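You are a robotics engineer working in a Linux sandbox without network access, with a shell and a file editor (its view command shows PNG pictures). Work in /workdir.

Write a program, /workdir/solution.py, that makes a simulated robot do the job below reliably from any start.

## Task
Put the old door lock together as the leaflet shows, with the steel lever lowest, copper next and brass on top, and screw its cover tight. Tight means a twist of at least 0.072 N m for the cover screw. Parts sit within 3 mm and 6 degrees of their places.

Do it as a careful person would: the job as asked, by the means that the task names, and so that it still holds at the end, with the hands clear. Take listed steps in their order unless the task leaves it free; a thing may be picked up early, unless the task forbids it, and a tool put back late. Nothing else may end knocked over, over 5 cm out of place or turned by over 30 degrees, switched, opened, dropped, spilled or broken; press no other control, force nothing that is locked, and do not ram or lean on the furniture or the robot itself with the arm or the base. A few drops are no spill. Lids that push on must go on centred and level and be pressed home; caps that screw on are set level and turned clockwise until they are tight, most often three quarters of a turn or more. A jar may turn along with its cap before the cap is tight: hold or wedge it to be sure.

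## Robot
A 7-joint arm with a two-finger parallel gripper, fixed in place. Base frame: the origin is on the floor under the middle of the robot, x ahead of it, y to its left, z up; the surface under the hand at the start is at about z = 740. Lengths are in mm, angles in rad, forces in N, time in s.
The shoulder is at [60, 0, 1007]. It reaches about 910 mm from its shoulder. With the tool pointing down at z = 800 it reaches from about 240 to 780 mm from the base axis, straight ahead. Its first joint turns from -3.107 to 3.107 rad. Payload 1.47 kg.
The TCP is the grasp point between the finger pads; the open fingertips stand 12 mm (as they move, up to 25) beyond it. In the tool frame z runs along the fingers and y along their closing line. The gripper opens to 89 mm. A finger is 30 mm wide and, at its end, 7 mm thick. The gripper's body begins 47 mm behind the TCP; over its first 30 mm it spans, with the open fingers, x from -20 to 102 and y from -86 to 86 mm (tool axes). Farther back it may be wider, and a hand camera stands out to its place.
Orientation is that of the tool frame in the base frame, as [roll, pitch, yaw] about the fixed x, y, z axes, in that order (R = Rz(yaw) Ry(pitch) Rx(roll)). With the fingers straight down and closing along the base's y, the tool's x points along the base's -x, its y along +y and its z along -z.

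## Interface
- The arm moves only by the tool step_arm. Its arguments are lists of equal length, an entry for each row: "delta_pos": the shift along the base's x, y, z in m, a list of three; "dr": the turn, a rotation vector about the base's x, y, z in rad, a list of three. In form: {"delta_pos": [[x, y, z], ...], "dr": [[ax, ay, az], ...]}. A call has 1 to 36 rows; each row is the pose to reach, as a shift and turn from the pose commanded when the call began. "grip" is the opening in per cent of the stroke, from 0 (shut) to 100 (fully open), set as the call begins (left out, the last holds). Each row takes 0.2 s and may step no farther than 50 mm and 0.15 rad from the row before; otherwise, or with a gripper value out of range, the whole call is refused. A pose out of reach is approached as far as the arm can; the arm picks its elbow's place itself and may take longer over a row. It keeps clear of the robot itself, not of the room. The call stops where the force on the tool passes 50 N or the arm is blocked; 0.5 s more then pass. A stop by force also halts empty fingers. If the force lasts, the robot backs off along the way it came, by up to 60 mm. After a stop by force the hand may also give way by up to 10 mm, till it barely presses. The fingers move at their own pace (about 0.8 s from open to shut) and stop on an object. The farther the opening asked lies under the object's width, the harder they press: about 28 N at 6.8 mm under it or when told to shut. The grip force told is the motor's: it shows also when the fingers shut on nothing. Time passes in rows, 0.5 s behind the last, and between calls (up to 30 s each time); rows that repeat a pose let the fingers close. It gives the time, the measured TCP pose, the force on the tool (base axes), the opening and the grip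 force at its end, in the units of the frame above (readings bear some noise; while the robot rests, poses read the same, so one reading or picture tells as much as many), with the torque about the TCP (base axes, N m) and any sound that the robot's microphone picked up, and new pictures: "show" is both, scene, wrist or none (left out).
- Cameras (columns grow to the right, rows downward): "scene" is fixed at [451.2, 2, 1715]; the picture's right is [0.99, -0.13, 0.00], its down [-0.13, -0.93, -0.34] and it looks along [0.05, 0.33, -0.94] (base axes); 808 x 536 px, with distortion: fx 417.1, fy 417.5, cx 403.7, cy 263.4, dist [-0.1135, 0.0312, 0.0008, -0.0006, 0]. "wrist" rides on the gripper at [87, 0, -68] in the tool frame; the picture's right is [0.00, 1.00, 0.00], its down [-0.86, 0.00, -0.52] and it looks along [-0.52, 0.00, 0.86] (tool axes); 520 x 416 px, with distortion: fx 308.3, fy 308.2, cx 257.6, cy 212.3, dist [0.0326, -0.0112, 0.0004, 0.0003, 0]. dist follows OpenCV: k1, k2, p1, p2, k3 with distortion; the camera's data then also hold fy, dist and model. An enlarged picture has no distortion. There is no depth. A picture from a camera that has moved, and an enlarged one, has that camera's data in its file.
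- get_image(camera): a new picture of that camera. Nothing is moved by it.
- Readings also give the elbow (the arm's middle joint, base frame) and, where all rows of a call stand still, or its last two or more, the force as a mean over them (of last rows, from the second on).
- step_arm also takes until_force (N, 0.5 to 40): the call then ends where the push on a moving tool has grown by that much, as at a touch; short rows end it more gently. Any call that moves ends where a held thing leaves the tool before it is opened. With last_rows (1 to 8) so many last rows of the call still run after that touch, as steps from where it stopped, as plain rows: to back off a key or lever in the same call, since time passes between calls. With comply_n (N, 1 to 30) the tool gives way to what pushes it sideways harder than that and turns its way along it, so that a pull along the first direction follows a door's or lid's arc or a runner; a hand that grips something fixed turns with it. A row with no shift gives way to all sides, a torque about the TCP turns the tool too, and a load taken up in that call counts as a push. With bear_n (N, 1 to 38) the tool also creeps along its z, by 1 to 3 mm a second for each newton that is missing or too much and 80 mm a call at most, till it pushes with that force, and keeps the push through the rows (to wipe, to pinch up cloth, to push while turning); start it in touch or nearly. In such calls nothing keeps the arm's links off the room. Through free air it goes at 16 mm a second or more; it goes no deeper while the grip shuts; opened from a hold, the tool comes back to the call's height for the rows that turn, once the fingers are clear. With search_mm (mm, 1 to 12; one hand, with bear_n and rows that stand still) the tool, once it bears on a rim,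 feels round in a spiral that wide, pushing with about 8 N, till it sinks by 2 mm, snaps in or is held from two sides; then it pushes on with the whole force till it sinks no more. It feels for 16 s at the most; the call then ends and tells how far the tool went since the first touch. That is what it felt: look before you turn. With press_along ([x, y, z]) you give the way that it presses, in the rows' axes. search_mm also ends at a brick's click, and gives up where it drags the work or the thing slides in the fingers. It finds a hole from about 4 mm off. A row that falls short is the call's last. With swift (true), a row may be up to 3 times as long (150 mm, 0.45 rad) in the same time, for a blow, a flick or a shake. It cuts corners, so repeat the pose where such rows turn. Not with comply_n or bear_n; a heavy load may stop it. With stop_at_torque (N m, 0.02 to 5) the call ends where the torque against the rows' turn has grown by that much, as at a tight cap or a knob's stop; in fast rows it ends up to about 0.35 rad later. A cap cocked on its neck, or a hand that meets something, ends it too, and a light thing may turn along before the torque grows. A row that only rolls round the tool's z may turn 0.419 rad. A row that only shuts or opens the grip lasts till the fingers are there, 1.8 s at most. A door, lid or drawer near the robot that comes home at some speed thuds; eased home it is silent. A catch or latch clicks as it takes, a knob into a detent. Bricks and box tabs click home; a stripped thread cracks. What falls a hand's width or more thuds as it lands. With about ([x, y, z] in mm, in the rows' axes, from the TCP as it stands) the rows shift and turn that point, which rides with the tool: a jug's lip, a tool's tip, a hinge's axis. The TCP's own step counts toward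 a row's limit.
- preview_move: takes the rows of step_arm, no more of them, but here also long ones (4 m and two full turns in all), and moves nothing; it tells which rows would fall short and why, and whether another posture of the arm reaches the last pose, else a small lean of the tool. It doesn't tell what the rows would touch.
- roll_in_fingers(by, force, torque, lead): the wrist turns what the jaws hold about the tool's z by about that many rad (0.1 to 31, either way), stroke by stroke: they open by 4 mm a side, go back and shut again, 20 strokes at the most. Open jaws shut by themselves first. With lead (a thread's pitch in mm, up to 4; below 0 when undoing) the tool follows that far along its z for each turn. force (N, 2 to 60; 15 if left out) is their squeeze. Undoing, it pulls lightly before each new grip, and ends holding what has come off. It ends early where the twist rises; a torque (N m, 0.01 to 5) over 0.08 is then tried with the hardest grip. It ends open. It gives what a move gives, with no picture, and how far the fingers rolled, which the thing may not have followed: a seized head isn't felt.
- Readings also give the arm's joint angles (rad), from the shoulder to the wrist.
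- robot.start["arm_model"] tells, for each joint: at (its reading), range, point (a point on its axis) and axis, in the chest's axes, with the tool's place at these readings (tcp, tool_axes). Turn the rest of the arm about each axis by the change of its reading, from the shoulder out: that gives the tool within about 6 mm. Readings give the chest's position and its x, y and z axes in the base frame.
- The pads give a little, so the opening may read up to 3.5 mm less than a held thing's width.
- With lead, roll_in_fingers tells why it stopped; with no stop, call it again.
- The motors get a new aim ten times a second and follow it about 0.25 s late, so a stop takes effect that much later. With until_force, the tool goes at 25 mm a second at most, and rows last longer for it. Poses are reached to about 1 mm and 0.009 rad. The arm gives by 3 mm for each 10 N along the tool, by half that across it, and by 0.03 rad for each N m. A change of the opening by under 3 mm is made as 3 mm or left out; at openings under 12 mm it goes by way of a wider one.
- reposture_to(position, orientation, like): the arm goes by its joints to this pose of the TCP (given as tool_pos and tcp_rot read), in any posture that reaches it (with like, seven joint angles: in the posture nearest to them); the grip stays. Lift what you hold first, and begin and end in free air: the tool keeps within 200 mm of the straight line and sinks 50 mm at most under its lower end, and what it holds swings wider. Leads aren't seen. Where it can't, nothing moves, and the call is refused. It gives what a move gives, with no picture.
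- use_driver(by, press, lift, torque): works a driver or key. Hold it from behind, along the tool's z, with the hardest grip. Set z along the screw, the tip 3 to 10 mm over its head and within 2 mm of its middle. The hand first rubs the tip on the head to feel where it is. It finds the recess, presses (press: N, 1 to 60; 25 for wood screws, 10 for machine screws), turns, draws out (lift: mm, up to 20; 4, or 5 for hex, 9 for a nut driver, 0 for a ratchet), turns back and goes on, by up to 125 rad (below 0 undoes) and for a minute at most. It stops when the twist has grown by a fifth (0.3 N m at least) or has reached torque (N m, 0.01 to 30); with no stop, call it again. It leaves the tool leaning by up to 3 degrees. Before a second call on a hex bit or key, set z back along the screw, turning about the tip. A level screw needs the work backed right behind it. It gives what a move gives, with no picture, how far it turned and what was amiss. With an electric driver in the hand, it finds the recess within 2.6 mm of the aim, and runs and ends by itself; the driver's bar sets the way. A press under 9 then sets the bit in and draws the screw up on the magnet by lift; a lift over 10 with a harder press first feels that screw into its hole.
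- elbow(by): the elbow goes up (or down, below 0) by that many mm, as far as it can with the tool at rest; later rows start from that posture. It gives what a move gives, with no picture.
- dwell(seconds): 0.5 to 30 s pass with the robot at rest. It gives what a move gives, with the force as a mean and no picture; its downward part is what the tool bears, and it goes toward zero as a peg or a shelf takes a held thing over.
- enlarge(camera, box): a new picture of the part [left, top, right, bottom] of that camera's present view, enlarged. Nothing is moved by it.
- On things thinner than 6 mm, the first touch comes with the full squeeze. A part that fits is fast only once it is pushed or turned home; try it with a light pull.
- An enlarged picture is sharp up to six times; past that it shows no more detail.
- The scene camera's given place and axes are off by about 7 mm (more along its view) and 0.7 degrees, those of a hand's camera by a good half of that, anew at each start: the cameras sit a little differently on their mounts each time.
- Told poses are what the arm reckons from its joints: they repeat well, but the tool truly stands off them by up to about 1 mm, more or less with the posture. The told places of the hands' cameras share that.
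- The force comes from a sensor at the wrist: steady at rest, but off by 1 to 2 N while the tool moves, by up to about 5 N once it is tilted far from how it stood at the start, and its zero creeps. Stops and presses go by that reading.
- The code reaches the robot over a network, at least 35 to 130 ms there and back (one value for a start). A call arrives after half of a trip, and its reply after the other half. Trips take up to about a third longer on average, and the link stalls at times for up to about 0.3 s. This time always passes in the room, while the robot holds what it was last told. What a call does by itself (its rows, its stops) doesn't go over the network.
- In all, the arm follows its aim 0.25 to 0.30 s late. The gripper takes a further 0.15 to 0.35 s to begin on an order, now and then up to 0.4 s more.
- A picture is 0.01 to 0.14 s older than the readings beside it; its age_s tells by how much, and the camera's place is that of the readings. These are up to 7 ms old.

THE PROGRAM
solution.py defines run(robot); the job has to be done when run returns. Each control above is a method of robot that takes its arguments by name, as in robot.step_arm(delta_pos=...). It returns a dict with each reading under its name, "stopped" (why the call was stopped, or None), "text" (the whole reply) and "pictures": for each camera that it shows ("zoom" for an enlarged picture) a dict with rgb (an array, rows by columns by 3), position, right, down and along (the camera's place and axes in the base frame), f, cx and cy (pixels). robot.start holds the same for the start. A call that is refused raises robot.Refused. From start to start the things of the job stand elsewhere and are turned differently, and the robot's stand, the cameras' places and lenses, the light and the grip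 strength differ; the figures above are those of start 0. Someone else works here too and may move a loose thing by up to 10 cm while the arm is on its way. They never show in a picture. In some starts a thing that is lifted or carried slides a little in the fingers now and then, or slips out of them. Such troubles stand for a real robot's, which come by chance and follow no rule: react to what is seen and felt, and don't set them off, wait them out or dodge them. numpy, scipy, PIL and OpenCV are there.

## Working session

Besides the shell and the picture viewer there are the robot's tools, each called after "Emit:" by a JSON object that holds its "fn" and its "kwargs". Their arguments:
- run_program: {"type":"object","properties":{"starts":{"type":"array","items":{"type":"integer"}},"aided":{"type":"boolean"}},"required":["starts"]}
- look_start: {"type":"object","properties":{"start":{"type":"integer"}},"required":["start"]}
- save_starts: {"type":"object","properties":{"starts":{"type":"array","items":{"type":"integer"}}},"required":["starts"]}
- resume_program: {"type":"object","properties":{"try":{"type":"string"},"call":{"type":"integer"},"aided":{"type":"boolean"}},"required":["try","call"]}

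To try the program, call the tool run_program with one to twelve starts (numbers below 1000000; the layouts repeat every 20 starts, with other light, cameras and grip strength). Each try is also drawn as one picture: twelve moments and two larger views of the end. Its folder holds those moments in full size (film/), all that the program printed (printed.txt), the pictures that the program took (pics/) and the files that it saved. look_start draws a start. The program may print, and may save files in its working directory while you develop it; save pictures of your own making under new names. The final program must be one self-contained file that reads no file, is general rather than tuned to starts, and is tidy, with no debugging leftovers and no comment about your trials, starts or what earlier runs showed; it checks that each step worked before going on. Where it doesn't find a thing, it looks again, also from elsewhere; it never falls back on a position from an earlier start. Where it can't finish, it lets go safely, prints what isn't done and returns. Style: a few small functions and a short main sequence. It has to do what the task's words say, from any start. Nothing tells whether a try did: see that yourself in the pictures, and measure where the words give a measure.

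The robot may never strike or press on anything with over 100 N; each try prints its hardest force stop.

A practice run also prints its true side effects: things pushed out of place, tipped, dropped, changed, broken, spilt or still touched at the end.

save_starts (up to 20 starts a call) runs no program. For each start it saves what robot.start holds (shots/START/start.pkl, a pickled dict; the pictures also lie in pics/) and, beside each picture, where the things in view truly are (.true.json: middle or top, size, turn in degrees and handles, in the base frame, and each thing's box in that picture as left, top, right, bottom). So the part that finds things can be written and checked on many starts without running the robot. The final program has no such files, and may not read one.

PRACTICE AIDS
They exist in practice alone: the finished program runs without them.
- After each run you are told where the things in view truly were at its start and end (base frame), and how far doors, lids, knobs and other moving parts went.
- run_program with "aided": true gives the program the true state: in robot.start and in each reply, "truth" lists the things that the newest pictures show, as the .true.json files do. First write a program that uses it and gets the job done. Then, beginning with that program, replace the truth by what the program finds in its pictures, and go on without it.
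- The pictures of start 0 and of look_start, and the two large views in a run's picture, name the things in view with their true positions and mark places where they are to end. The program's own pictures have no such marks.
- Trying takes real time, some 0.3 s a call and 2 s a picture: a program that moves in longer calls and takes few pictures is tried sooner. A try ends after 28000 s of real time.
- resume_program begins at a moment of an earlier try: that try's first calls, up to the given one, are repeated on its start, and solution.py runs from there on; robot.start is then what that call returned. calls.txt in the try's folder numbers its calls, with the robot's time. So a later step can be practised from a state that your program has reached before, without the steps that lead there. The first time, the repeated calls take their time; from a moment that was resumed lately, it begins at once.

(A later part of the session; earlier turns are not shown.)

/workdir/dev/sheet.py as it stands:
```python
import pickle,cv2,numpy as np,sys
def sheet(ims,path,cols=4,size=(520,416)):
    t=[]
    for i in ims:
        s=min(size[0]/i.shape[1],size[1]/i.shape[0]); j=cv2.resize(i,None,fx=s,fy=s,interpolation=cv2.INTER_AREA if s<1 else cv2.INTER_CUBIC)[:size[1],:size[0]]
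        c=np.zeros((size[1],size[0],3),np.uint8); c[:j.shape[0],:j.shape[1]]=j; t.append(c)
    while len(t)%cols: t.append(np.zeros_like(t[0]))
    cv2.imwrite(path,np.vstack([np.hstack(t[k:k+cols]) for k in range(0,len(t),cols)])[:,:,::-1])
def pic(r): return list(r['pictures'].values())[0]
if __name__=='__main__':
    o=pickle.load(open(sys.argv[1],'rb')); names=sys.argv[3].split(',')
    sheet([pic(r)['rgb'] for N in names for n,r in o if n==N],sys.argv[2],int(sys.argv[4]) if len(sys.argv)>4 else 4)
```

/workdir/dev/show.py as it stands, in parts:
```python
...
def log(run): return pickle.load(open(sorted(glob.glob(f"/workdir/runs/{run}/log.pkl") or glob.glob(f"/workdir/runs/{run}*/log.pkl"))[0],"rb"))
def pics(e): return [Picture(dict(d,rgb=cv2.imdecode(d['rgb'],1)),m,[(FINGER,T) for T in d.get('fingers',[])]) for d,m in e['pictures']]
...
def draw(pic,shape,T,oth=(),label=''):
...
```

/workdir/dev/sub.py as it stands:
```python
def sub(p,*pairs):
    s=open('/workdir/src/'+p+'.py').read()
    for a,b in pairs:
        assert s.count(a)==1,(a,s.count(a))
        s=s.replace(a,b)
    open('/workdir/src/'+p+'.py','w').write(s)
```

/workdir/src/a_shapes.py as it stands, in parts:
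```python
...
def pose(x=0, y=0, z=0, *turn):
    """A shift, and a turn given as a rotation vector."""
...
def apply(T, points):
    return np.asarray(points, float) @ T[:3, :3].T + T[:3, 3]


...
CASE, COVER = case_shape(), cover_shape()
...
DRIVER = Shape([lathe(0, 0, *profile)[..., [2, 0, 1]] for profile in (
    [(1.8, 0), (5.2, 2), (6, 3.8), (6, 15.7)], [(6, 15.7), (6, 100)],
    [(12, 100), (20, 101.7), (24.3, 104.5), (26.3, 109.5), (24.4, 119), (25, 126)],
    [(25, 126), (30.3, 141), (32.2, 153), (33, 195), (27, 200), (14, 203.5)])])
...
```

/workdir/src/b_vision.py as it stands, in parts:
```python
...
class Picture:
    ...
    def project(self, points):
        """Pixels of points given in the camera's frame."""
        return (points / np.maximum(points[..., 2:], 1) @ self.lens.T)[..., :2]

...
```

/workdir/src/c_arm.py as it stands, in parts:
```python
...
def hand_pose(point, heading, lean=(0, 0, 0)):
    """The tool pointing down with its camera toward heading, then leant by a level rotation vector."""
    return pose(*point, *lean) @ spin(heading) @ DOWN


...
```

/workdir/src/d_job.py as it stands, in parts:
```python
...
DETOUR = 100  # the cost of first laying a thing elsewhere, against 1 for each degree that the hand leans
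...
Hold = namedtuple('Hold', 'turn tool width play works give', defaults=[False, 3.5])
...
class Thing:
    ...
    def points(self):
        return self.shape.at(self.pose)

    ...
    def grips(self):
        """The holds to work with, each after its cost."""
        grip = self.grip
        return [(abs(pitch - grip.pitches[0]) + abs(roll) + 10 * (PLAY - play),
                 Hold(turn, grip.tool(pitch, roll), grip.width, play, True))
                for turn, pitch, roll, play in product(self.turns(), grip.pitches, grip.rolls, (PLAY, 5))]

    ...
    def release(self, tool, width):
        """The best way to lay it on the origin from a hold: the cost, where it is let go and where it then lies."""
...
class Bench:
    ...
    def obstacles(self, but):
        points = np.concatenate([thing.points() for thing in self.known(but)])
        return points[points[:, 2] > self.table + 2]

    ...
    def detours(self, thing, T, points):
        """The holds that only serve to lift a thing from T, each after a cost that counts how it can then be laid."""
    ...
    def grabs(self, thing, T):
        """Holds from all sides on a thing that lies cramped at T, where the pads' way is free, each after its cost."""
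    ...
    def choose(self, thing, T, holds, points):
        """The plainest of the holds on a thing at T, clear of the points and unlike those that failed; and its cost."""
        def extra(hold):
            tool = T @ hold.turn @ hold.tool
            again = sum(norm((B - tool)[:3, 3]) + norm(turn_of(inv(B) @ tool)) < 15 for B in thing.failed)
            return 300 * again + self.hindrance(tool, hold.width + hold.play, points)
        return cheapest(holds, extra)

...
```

View /workdir/pics/a.png

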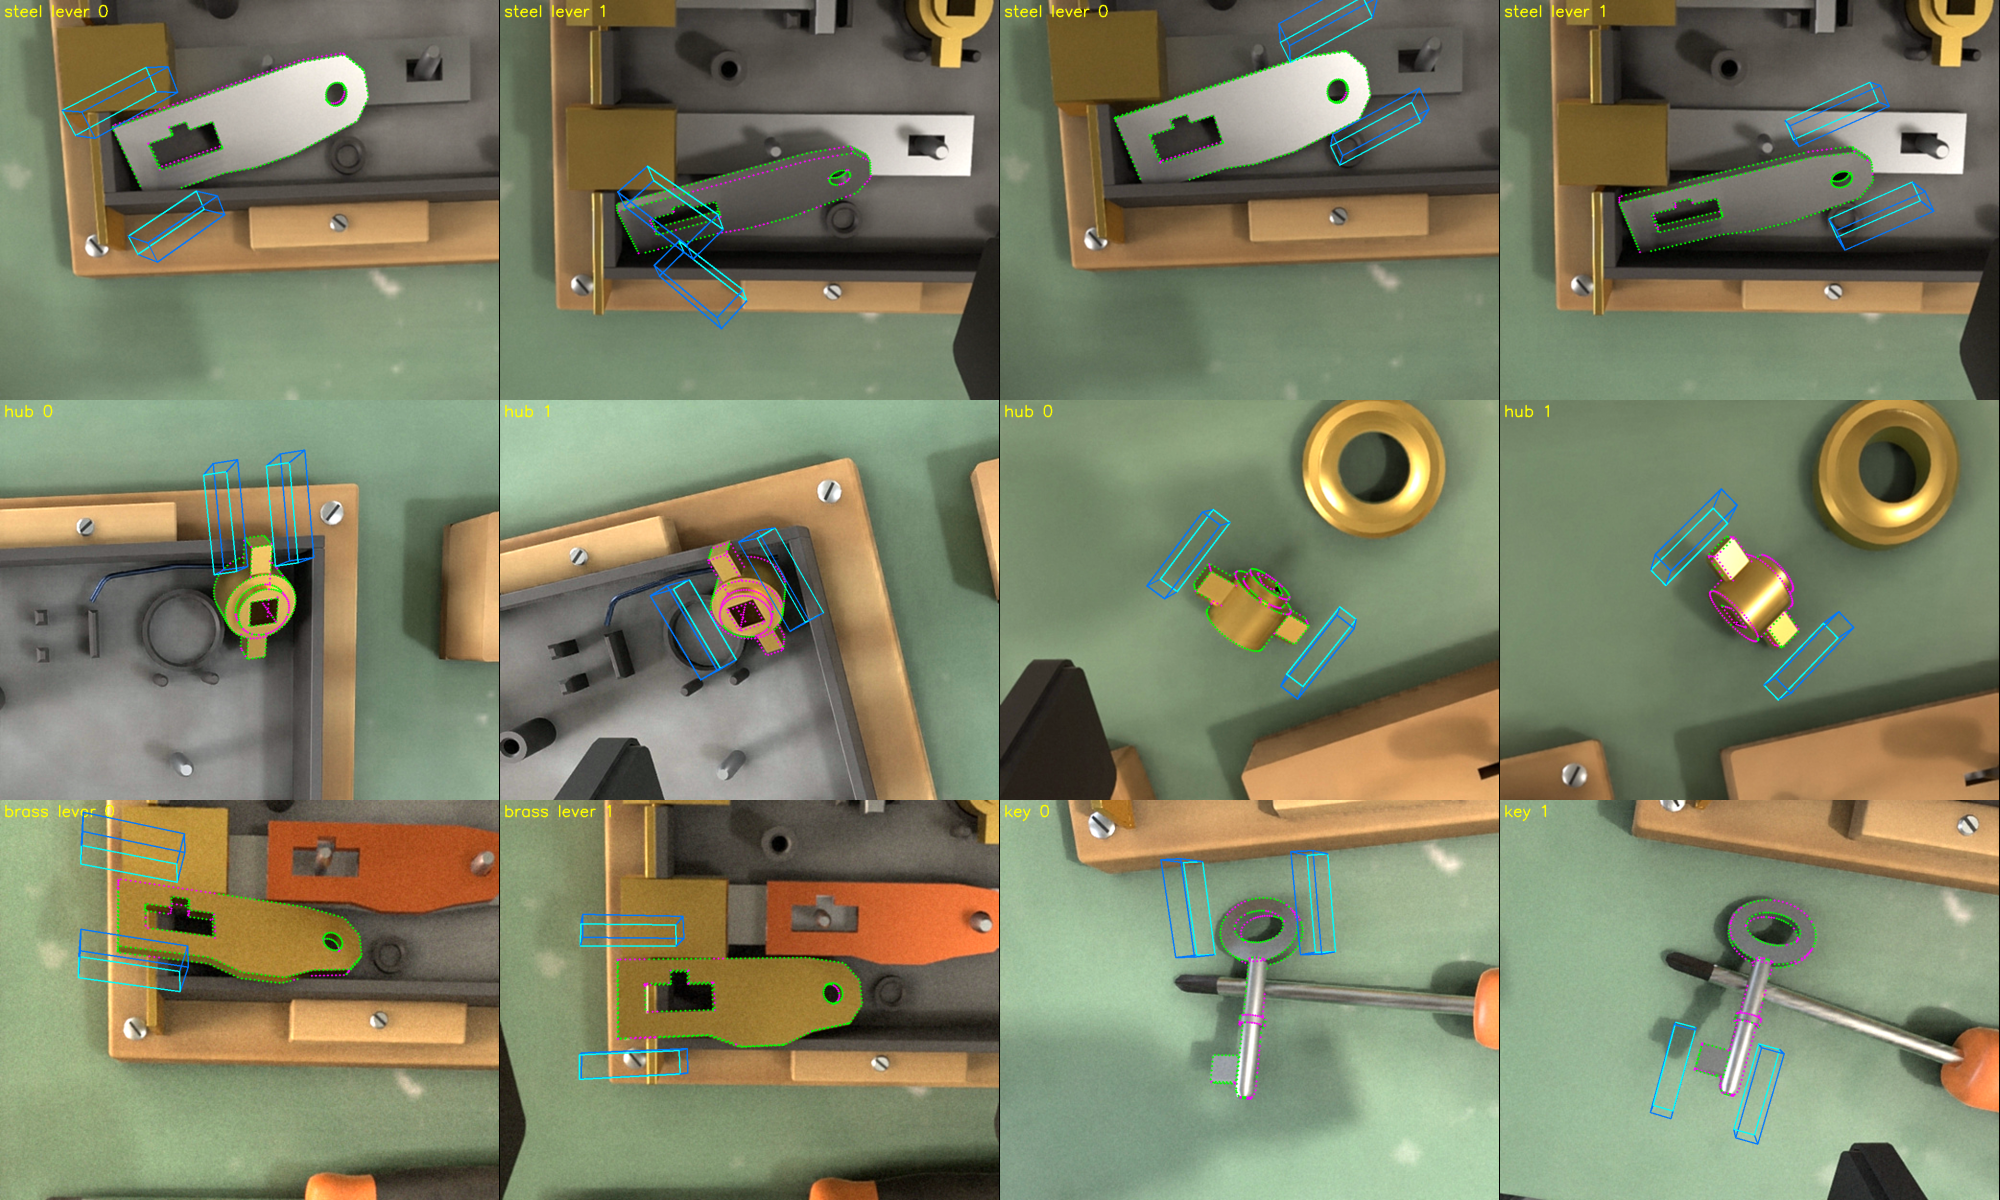

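```bash
cd /workdir/dev; cat > /tmp/e.py <<'E'
from sub import sub
sub('d_job',
("product(range(-48, 49, 6), np.arange(own[:, 2].max(), own[:, 2].min() + 2, -1.5))","product(range(-48, 49, 6), np.arange(own[:, 2].max(), own[:, 2].min() + 2, -1.5))"),
("if overlap > 1.5 and (skew := cdist(part[left, ::2], part[right, ::2]).min() / width) < 0.45:","if overlap > 1 and (skew := cdist(part[left, ::2], part[right, ::2]).min() / width) < 0.6:"),
("yield 120 / overlap + 150 * skew +","yield 150 / overlap + 400 * skew ** 2 +"),
('''        for heading, roll in product(range(0, 360, 10), (0, 12, -12, 24, -24)):
            bites = list(thing.bites(inv(T) @ hand_pose(middle, heading) @ pose(0, 0, 0, roll, 0, 0)))
''','''        for heading, roll, pitch in product(range(0, 360, 10), range(-24, 25, 12), (0, 15, -15)):
            bites = list(thing.bites(inv(T) @ hand_pose(middle, heading) @ pose(0, 0, 0, roll, pitch, 0)))
'''),
("abs(roll) + cost","abs(roll) + abs(pitch) + cost"),
("holds += [(2.5 * DETOUR + abs(roll) + abs(pitch) + cost + thing.release(tool, width)[0],\n                           Hold(pose(), tool, width, 6, False, width - 2)) for cost, tool, width in free[:4]]",
 "holds += [(GRAB + abs(roll) + abs(pitch) + cost + thing.release(tool, width)[0],\n                           Hold(pose(), tool, width, 6, False, width - 2)) for cost, tool, width in free[:2]]"),
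("LEANS = np","GRAB = 250    # the same by a hold in which it may turn\nLEANS = np"),
('''        T, points = thing.pose, self.obstacles(thing)
        cost, hold = self.choose(thing, T, thing.grips(), points)
        if cost > DETOUR:
            holds = thing.grips() + self.detours(thing, T, points) + self.grabs(thing, T)
            cost, hold = self.choose(thing, T, holds, points)
''','''        T, points, holds = thing.pose, self.obstacles(thing), thing.grips()
        if self.choose(thing, T, holds, points)[0] > DETOUR:
            holds += self.detours(thing, T, points)
        if self.choose(thing, T, holds, points)[0] > GRAB + 50:
            holds += self.grabs(thing, T)
        _, hold = self.choose(thing, T, holds, points)
'''))
E
PYTHONPATH=. python3 /tmp/e.py; python3 t_cr2.py; cp ../pics/a.png ../pics/b.png; cat > t_jig.py <<'E'
import show
from show import *
L=log('031_start50'); ims=[]
for e in [e for e in L if e['shape']=='CASE'][-1:]+[e for e in L if e['shape']=='CASE'][6:7]:
    ims.append(draw(pics(e)[0],CASE,e['R'],(),f"{e['fit']:.2f}"))
e=L[702]; p=pics(e)[0]
for p in pics(e):
    im=draw(p,CASE,dict(e['others'])['CASE'],())
    for u in p.project(apply(inv(p.camera)@dict(e['others'])['DRIVER'],DRIVER.points[::3])): cv2.circle(im,tuple(map(int,u*2)),1,(0,255,255),-1)
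    ims.append(im)
sheet(ims,'/workdir/pics/a.png',2,(1000,800))
E
python3 t_jig.py
```

```text
031_start47 steel lever 0.69 [-28.66 -33.64   9.5 ] [-0.    0.58  0.82]
   grabs 16 7 s
   558 GRAB w 9.0 tip [-58.16 -31.96  16.79] closing [ 0.06 -0.98 -0.21] z [-0.27  0.18 -0.94] clash [0, 4, 62] 1 s
   558 GRAB w 9.0 tip [-58.16 -31.96  16.79] closing [-0.06  0.98  0.21] z [-0.27  0.18 -0.94] clash [0, 4, 62] 1 s
   571 GRAB w 8.5 tip [ 11.98 -18.18  15.55] closing [ 0.09 -1.    0.  ] z [ 0.26  0.02 -0.97] clash [0, 0, 23] 1 s
031_start47 steel lever 0.85 [-28.15 -34.2    8.18] [0.01 0.47 0.88]
   grabs 16 6 s
   553 GRAB w 18.5 tip [ 17.97 -17.53  10.9 ] closing [ 0.44 -0.87 -0.21] z [ 0.15  0.3  -0.94] clash [0, 0, 49] 1 s
   555 GRAB w 18.5 tip [ 17.97 -17.53  10.9 ] closing [-0.44  0.87  0.21] z [ 0.15  0.3  -0.94] clash [0, 0, 49] 1 s
   601 GRAB w 8.5 tip [ 15.02 -21.06  14.08] closing [0.09 1.   0.  ] z [ 0.26 -0.02 -0.97] clash [0, 11, 94] 1 s
031_start41 hub 0.69 [53.05 39.16 14.37] [-0.03 -0.48  0.88]
   grabs 688 12 s
   346 GRAB w 6.1 tip [50.42 63.02 20.35] closing [1.   0.09 0.  ] z [ 0.  0. -1.] clash [0, 0, 27] 1 s
   351 GRAB w 6.1 tip [52.36 42.3  26.29] closing [1.   0.09 0.  ] z [ 0.02 -0.26 -0.97] clash [0, 0, 10] 1 s
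   363 GRAB w 6.7 tip [54.1  43.18 27.79] closing [-0.96 -0.27  0.  ] z [ 0.07 -0.25 -0.97] clash [0, 0, 0] 1 s
031_start46 hub 0.66 [154.66 111.62  -8.67] [-0.9   0.43  0.  ]
   grabs 1068 11 s
   282 pinch w 37.5 tip [155.15 111.61 -18.67] closing [ 0.55 -0.84  0.03] z [ 0.01 -0.02 -1.  ] clash [0, 0, 0] 0 s
   365 GRAB w 31.0 tip [152.13 114.16 -10.76] closing [ 0.71 -0.71  0.  ] z [ 0. -0. -1.] clash [0, 0, 0] 0 s
   368 pinch w 37.5 tip [152.75 110.13 -16.32] closing [-0.55  0.84 -0.03] z [-0.12 -0.11 -0.99] clash [0, 0, 0] 0 s
031_start40 brass lever 0.7 [-46.92 -42.07  16.67] [-0.25 -0.37  0.9 ]
   grabs 256 7 s
   178 pinch w 24 tip [-82.37 -39.59  23.83] closing [-0.07  0.93 -0.37] z [-0.28 -0.37 -0.88] clash [0, 0, 30] 0 s
   178 pinch w 24 tip [-82.37 -39.59  23.83] closing [ 0.07 -0.93  0.37] z [-0.28 -0.37 -0.88] clash [0, 0, 30] 0 s
   188 pinch w 24 tip [-62.22 -38.15  23.83] closing [ 0.07 -0.93  0.37] z [ 0.33 -0.33 -0.88] clash [0, 0, 31] 0 s
031_start50 key 0.49 [ -47.44 -124.11   -8.73] [ 0.21 -0.94 -0.26]
   grabs 876 10 s
   509 pinch w 28 tip [-43.26 -94.93 -14.76] closing [ 0.97 -0.1   0.21] z [ 0.22  0.14 -0.97] clash [0, 12, 194] 0 s
   574 GRAB w 15.1 tip [ -53.68 -153.67  -14.55] closing [ 0.97 -0.09  0.21] z [ 0.21 -0.02 -0.98] clash [0, 0, 0] 0 s
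   580 GRAB w 16.0 tip [ -55.45 -146.81  -19.09] closing [ 0.97 -0.26  0.  ] z [ 0.  0. -1.] clash [0, 0, 0] 0 s
```

View /workdir/pics/a.png

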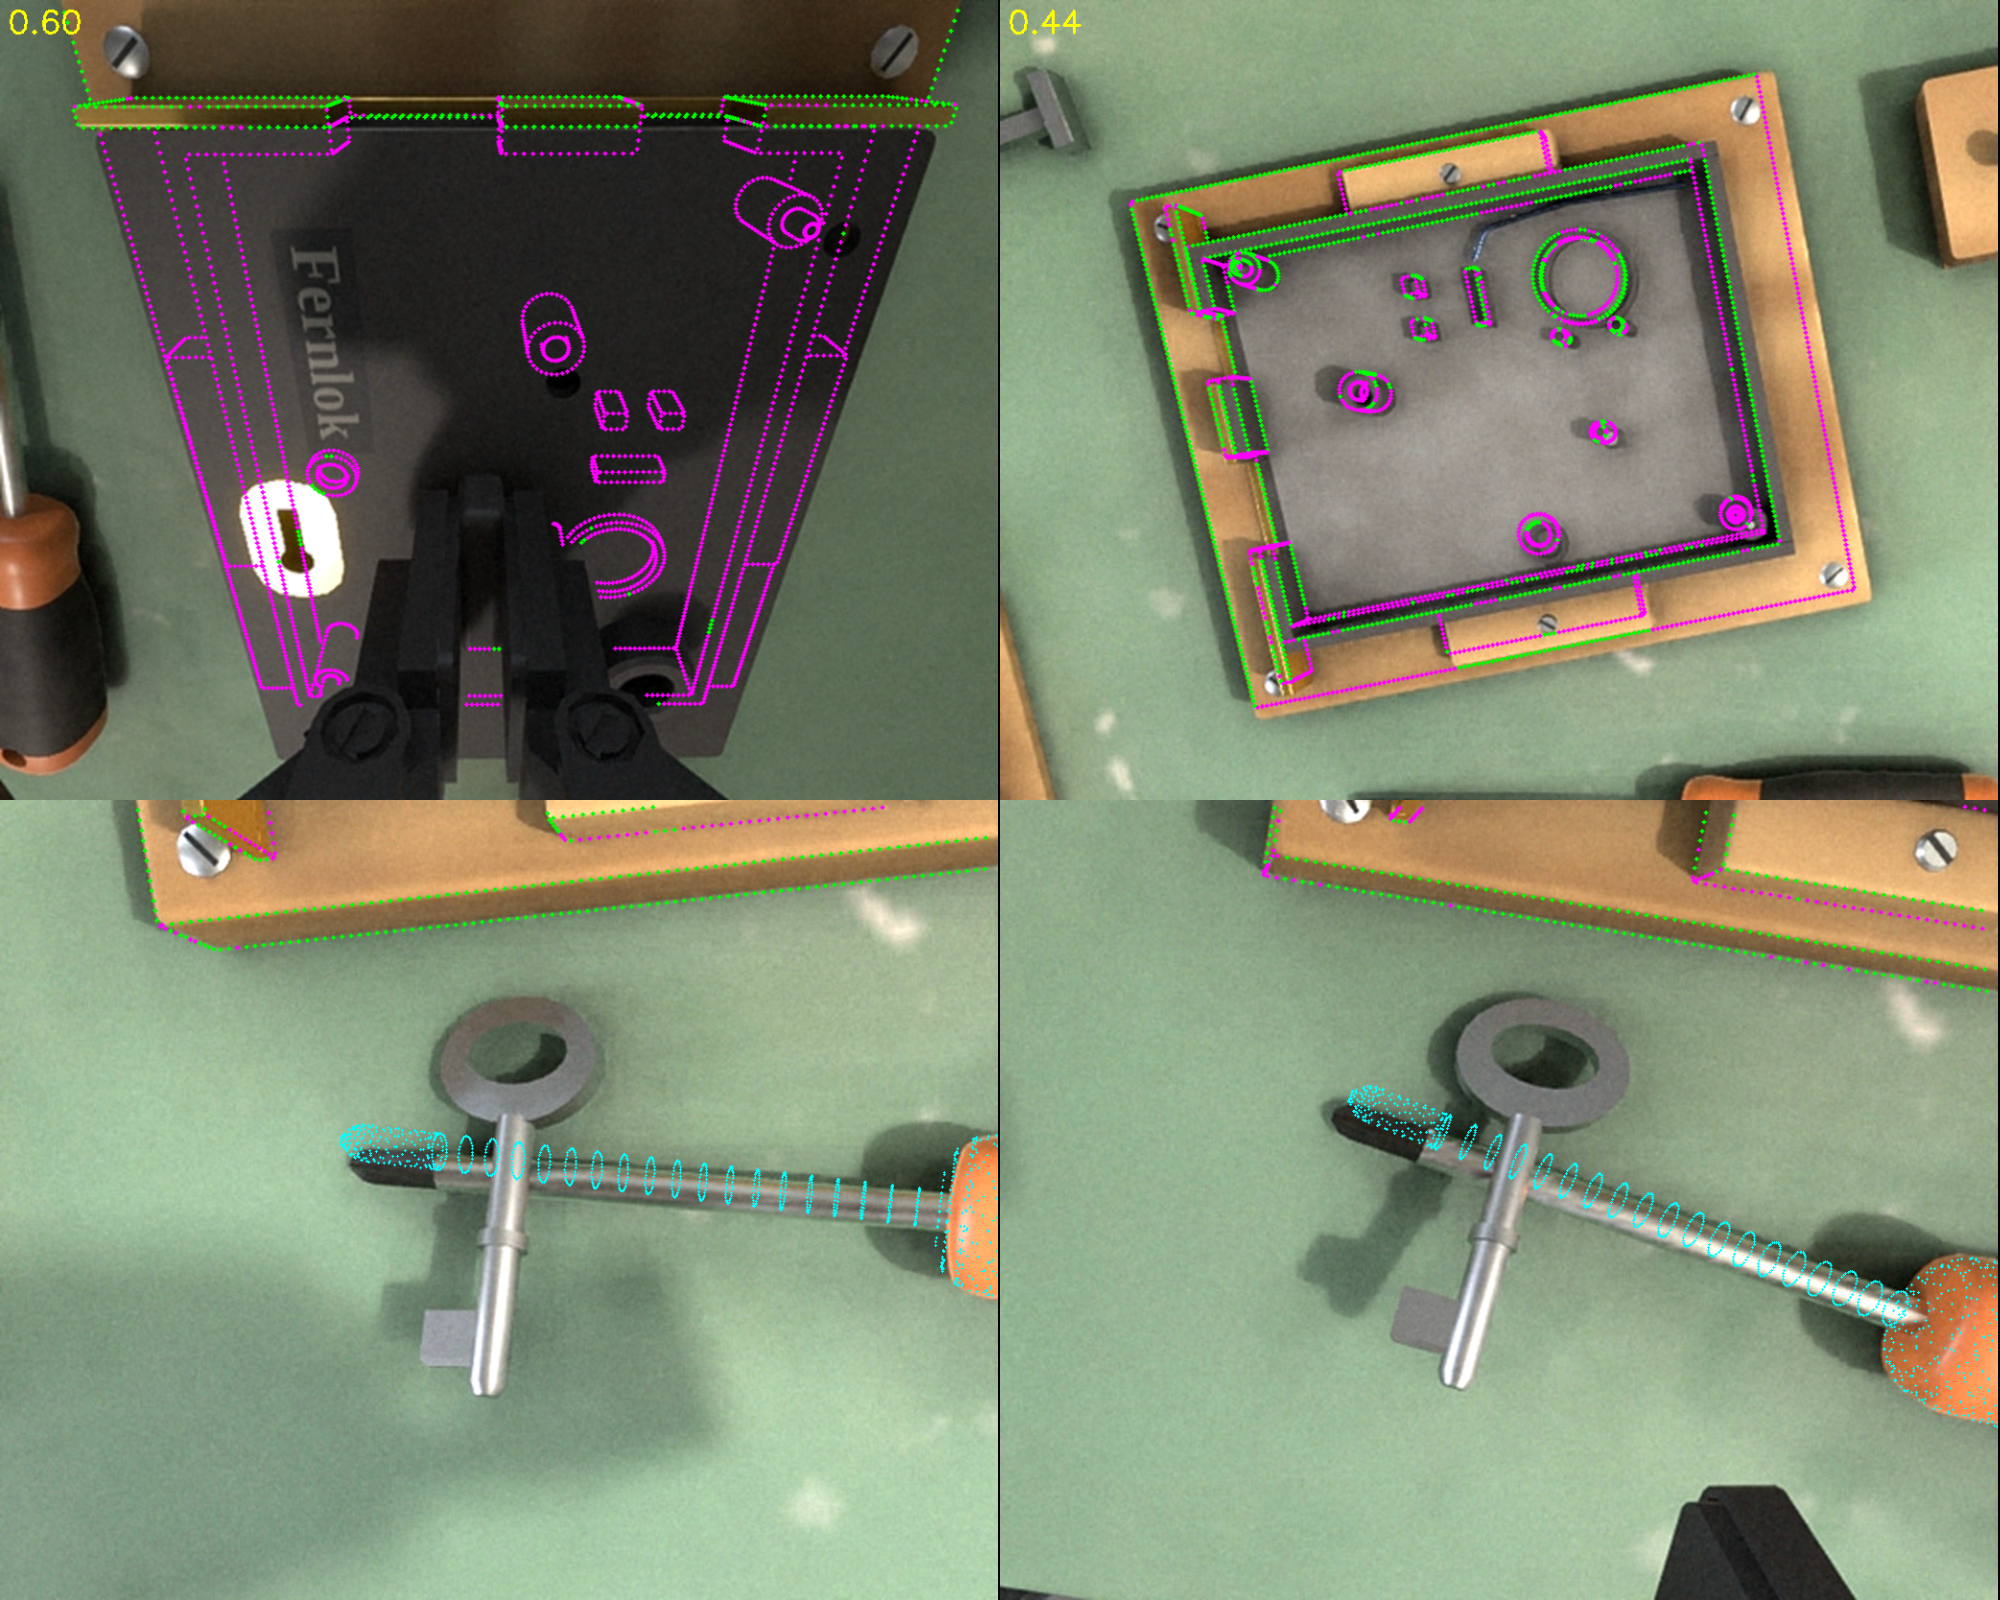

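```bash
cd /workdir; ls; wc -l src/*; cat build.sh; ls runs | tail -5
```

```text
__pycache__
build.sh
dev
old
pics
runs
shots
solution.py
src
start0
truths.txt
  282 src/a_shapes.py
  155 src/b_vision.py
  189 src/c_arm.py
  853 src/d_job.py
   89 src/debug.py
   35 src/drop.py
   64 src/exp1.py
   32 src/exp2.py
   19 src/exp3.py
   37 src/flip.py
   49 src/trial.py
 1804 total
#!/bin/bash
cd /workdir/src; cat a_shapes.py b_vision.py c_arm.py d_job.py "$@" > ../solution.py; python3 -m py_compile ../solution.py && wc -l ../solution.py
031_start46
031_start47
031_start49
031_start50
031_start53
```

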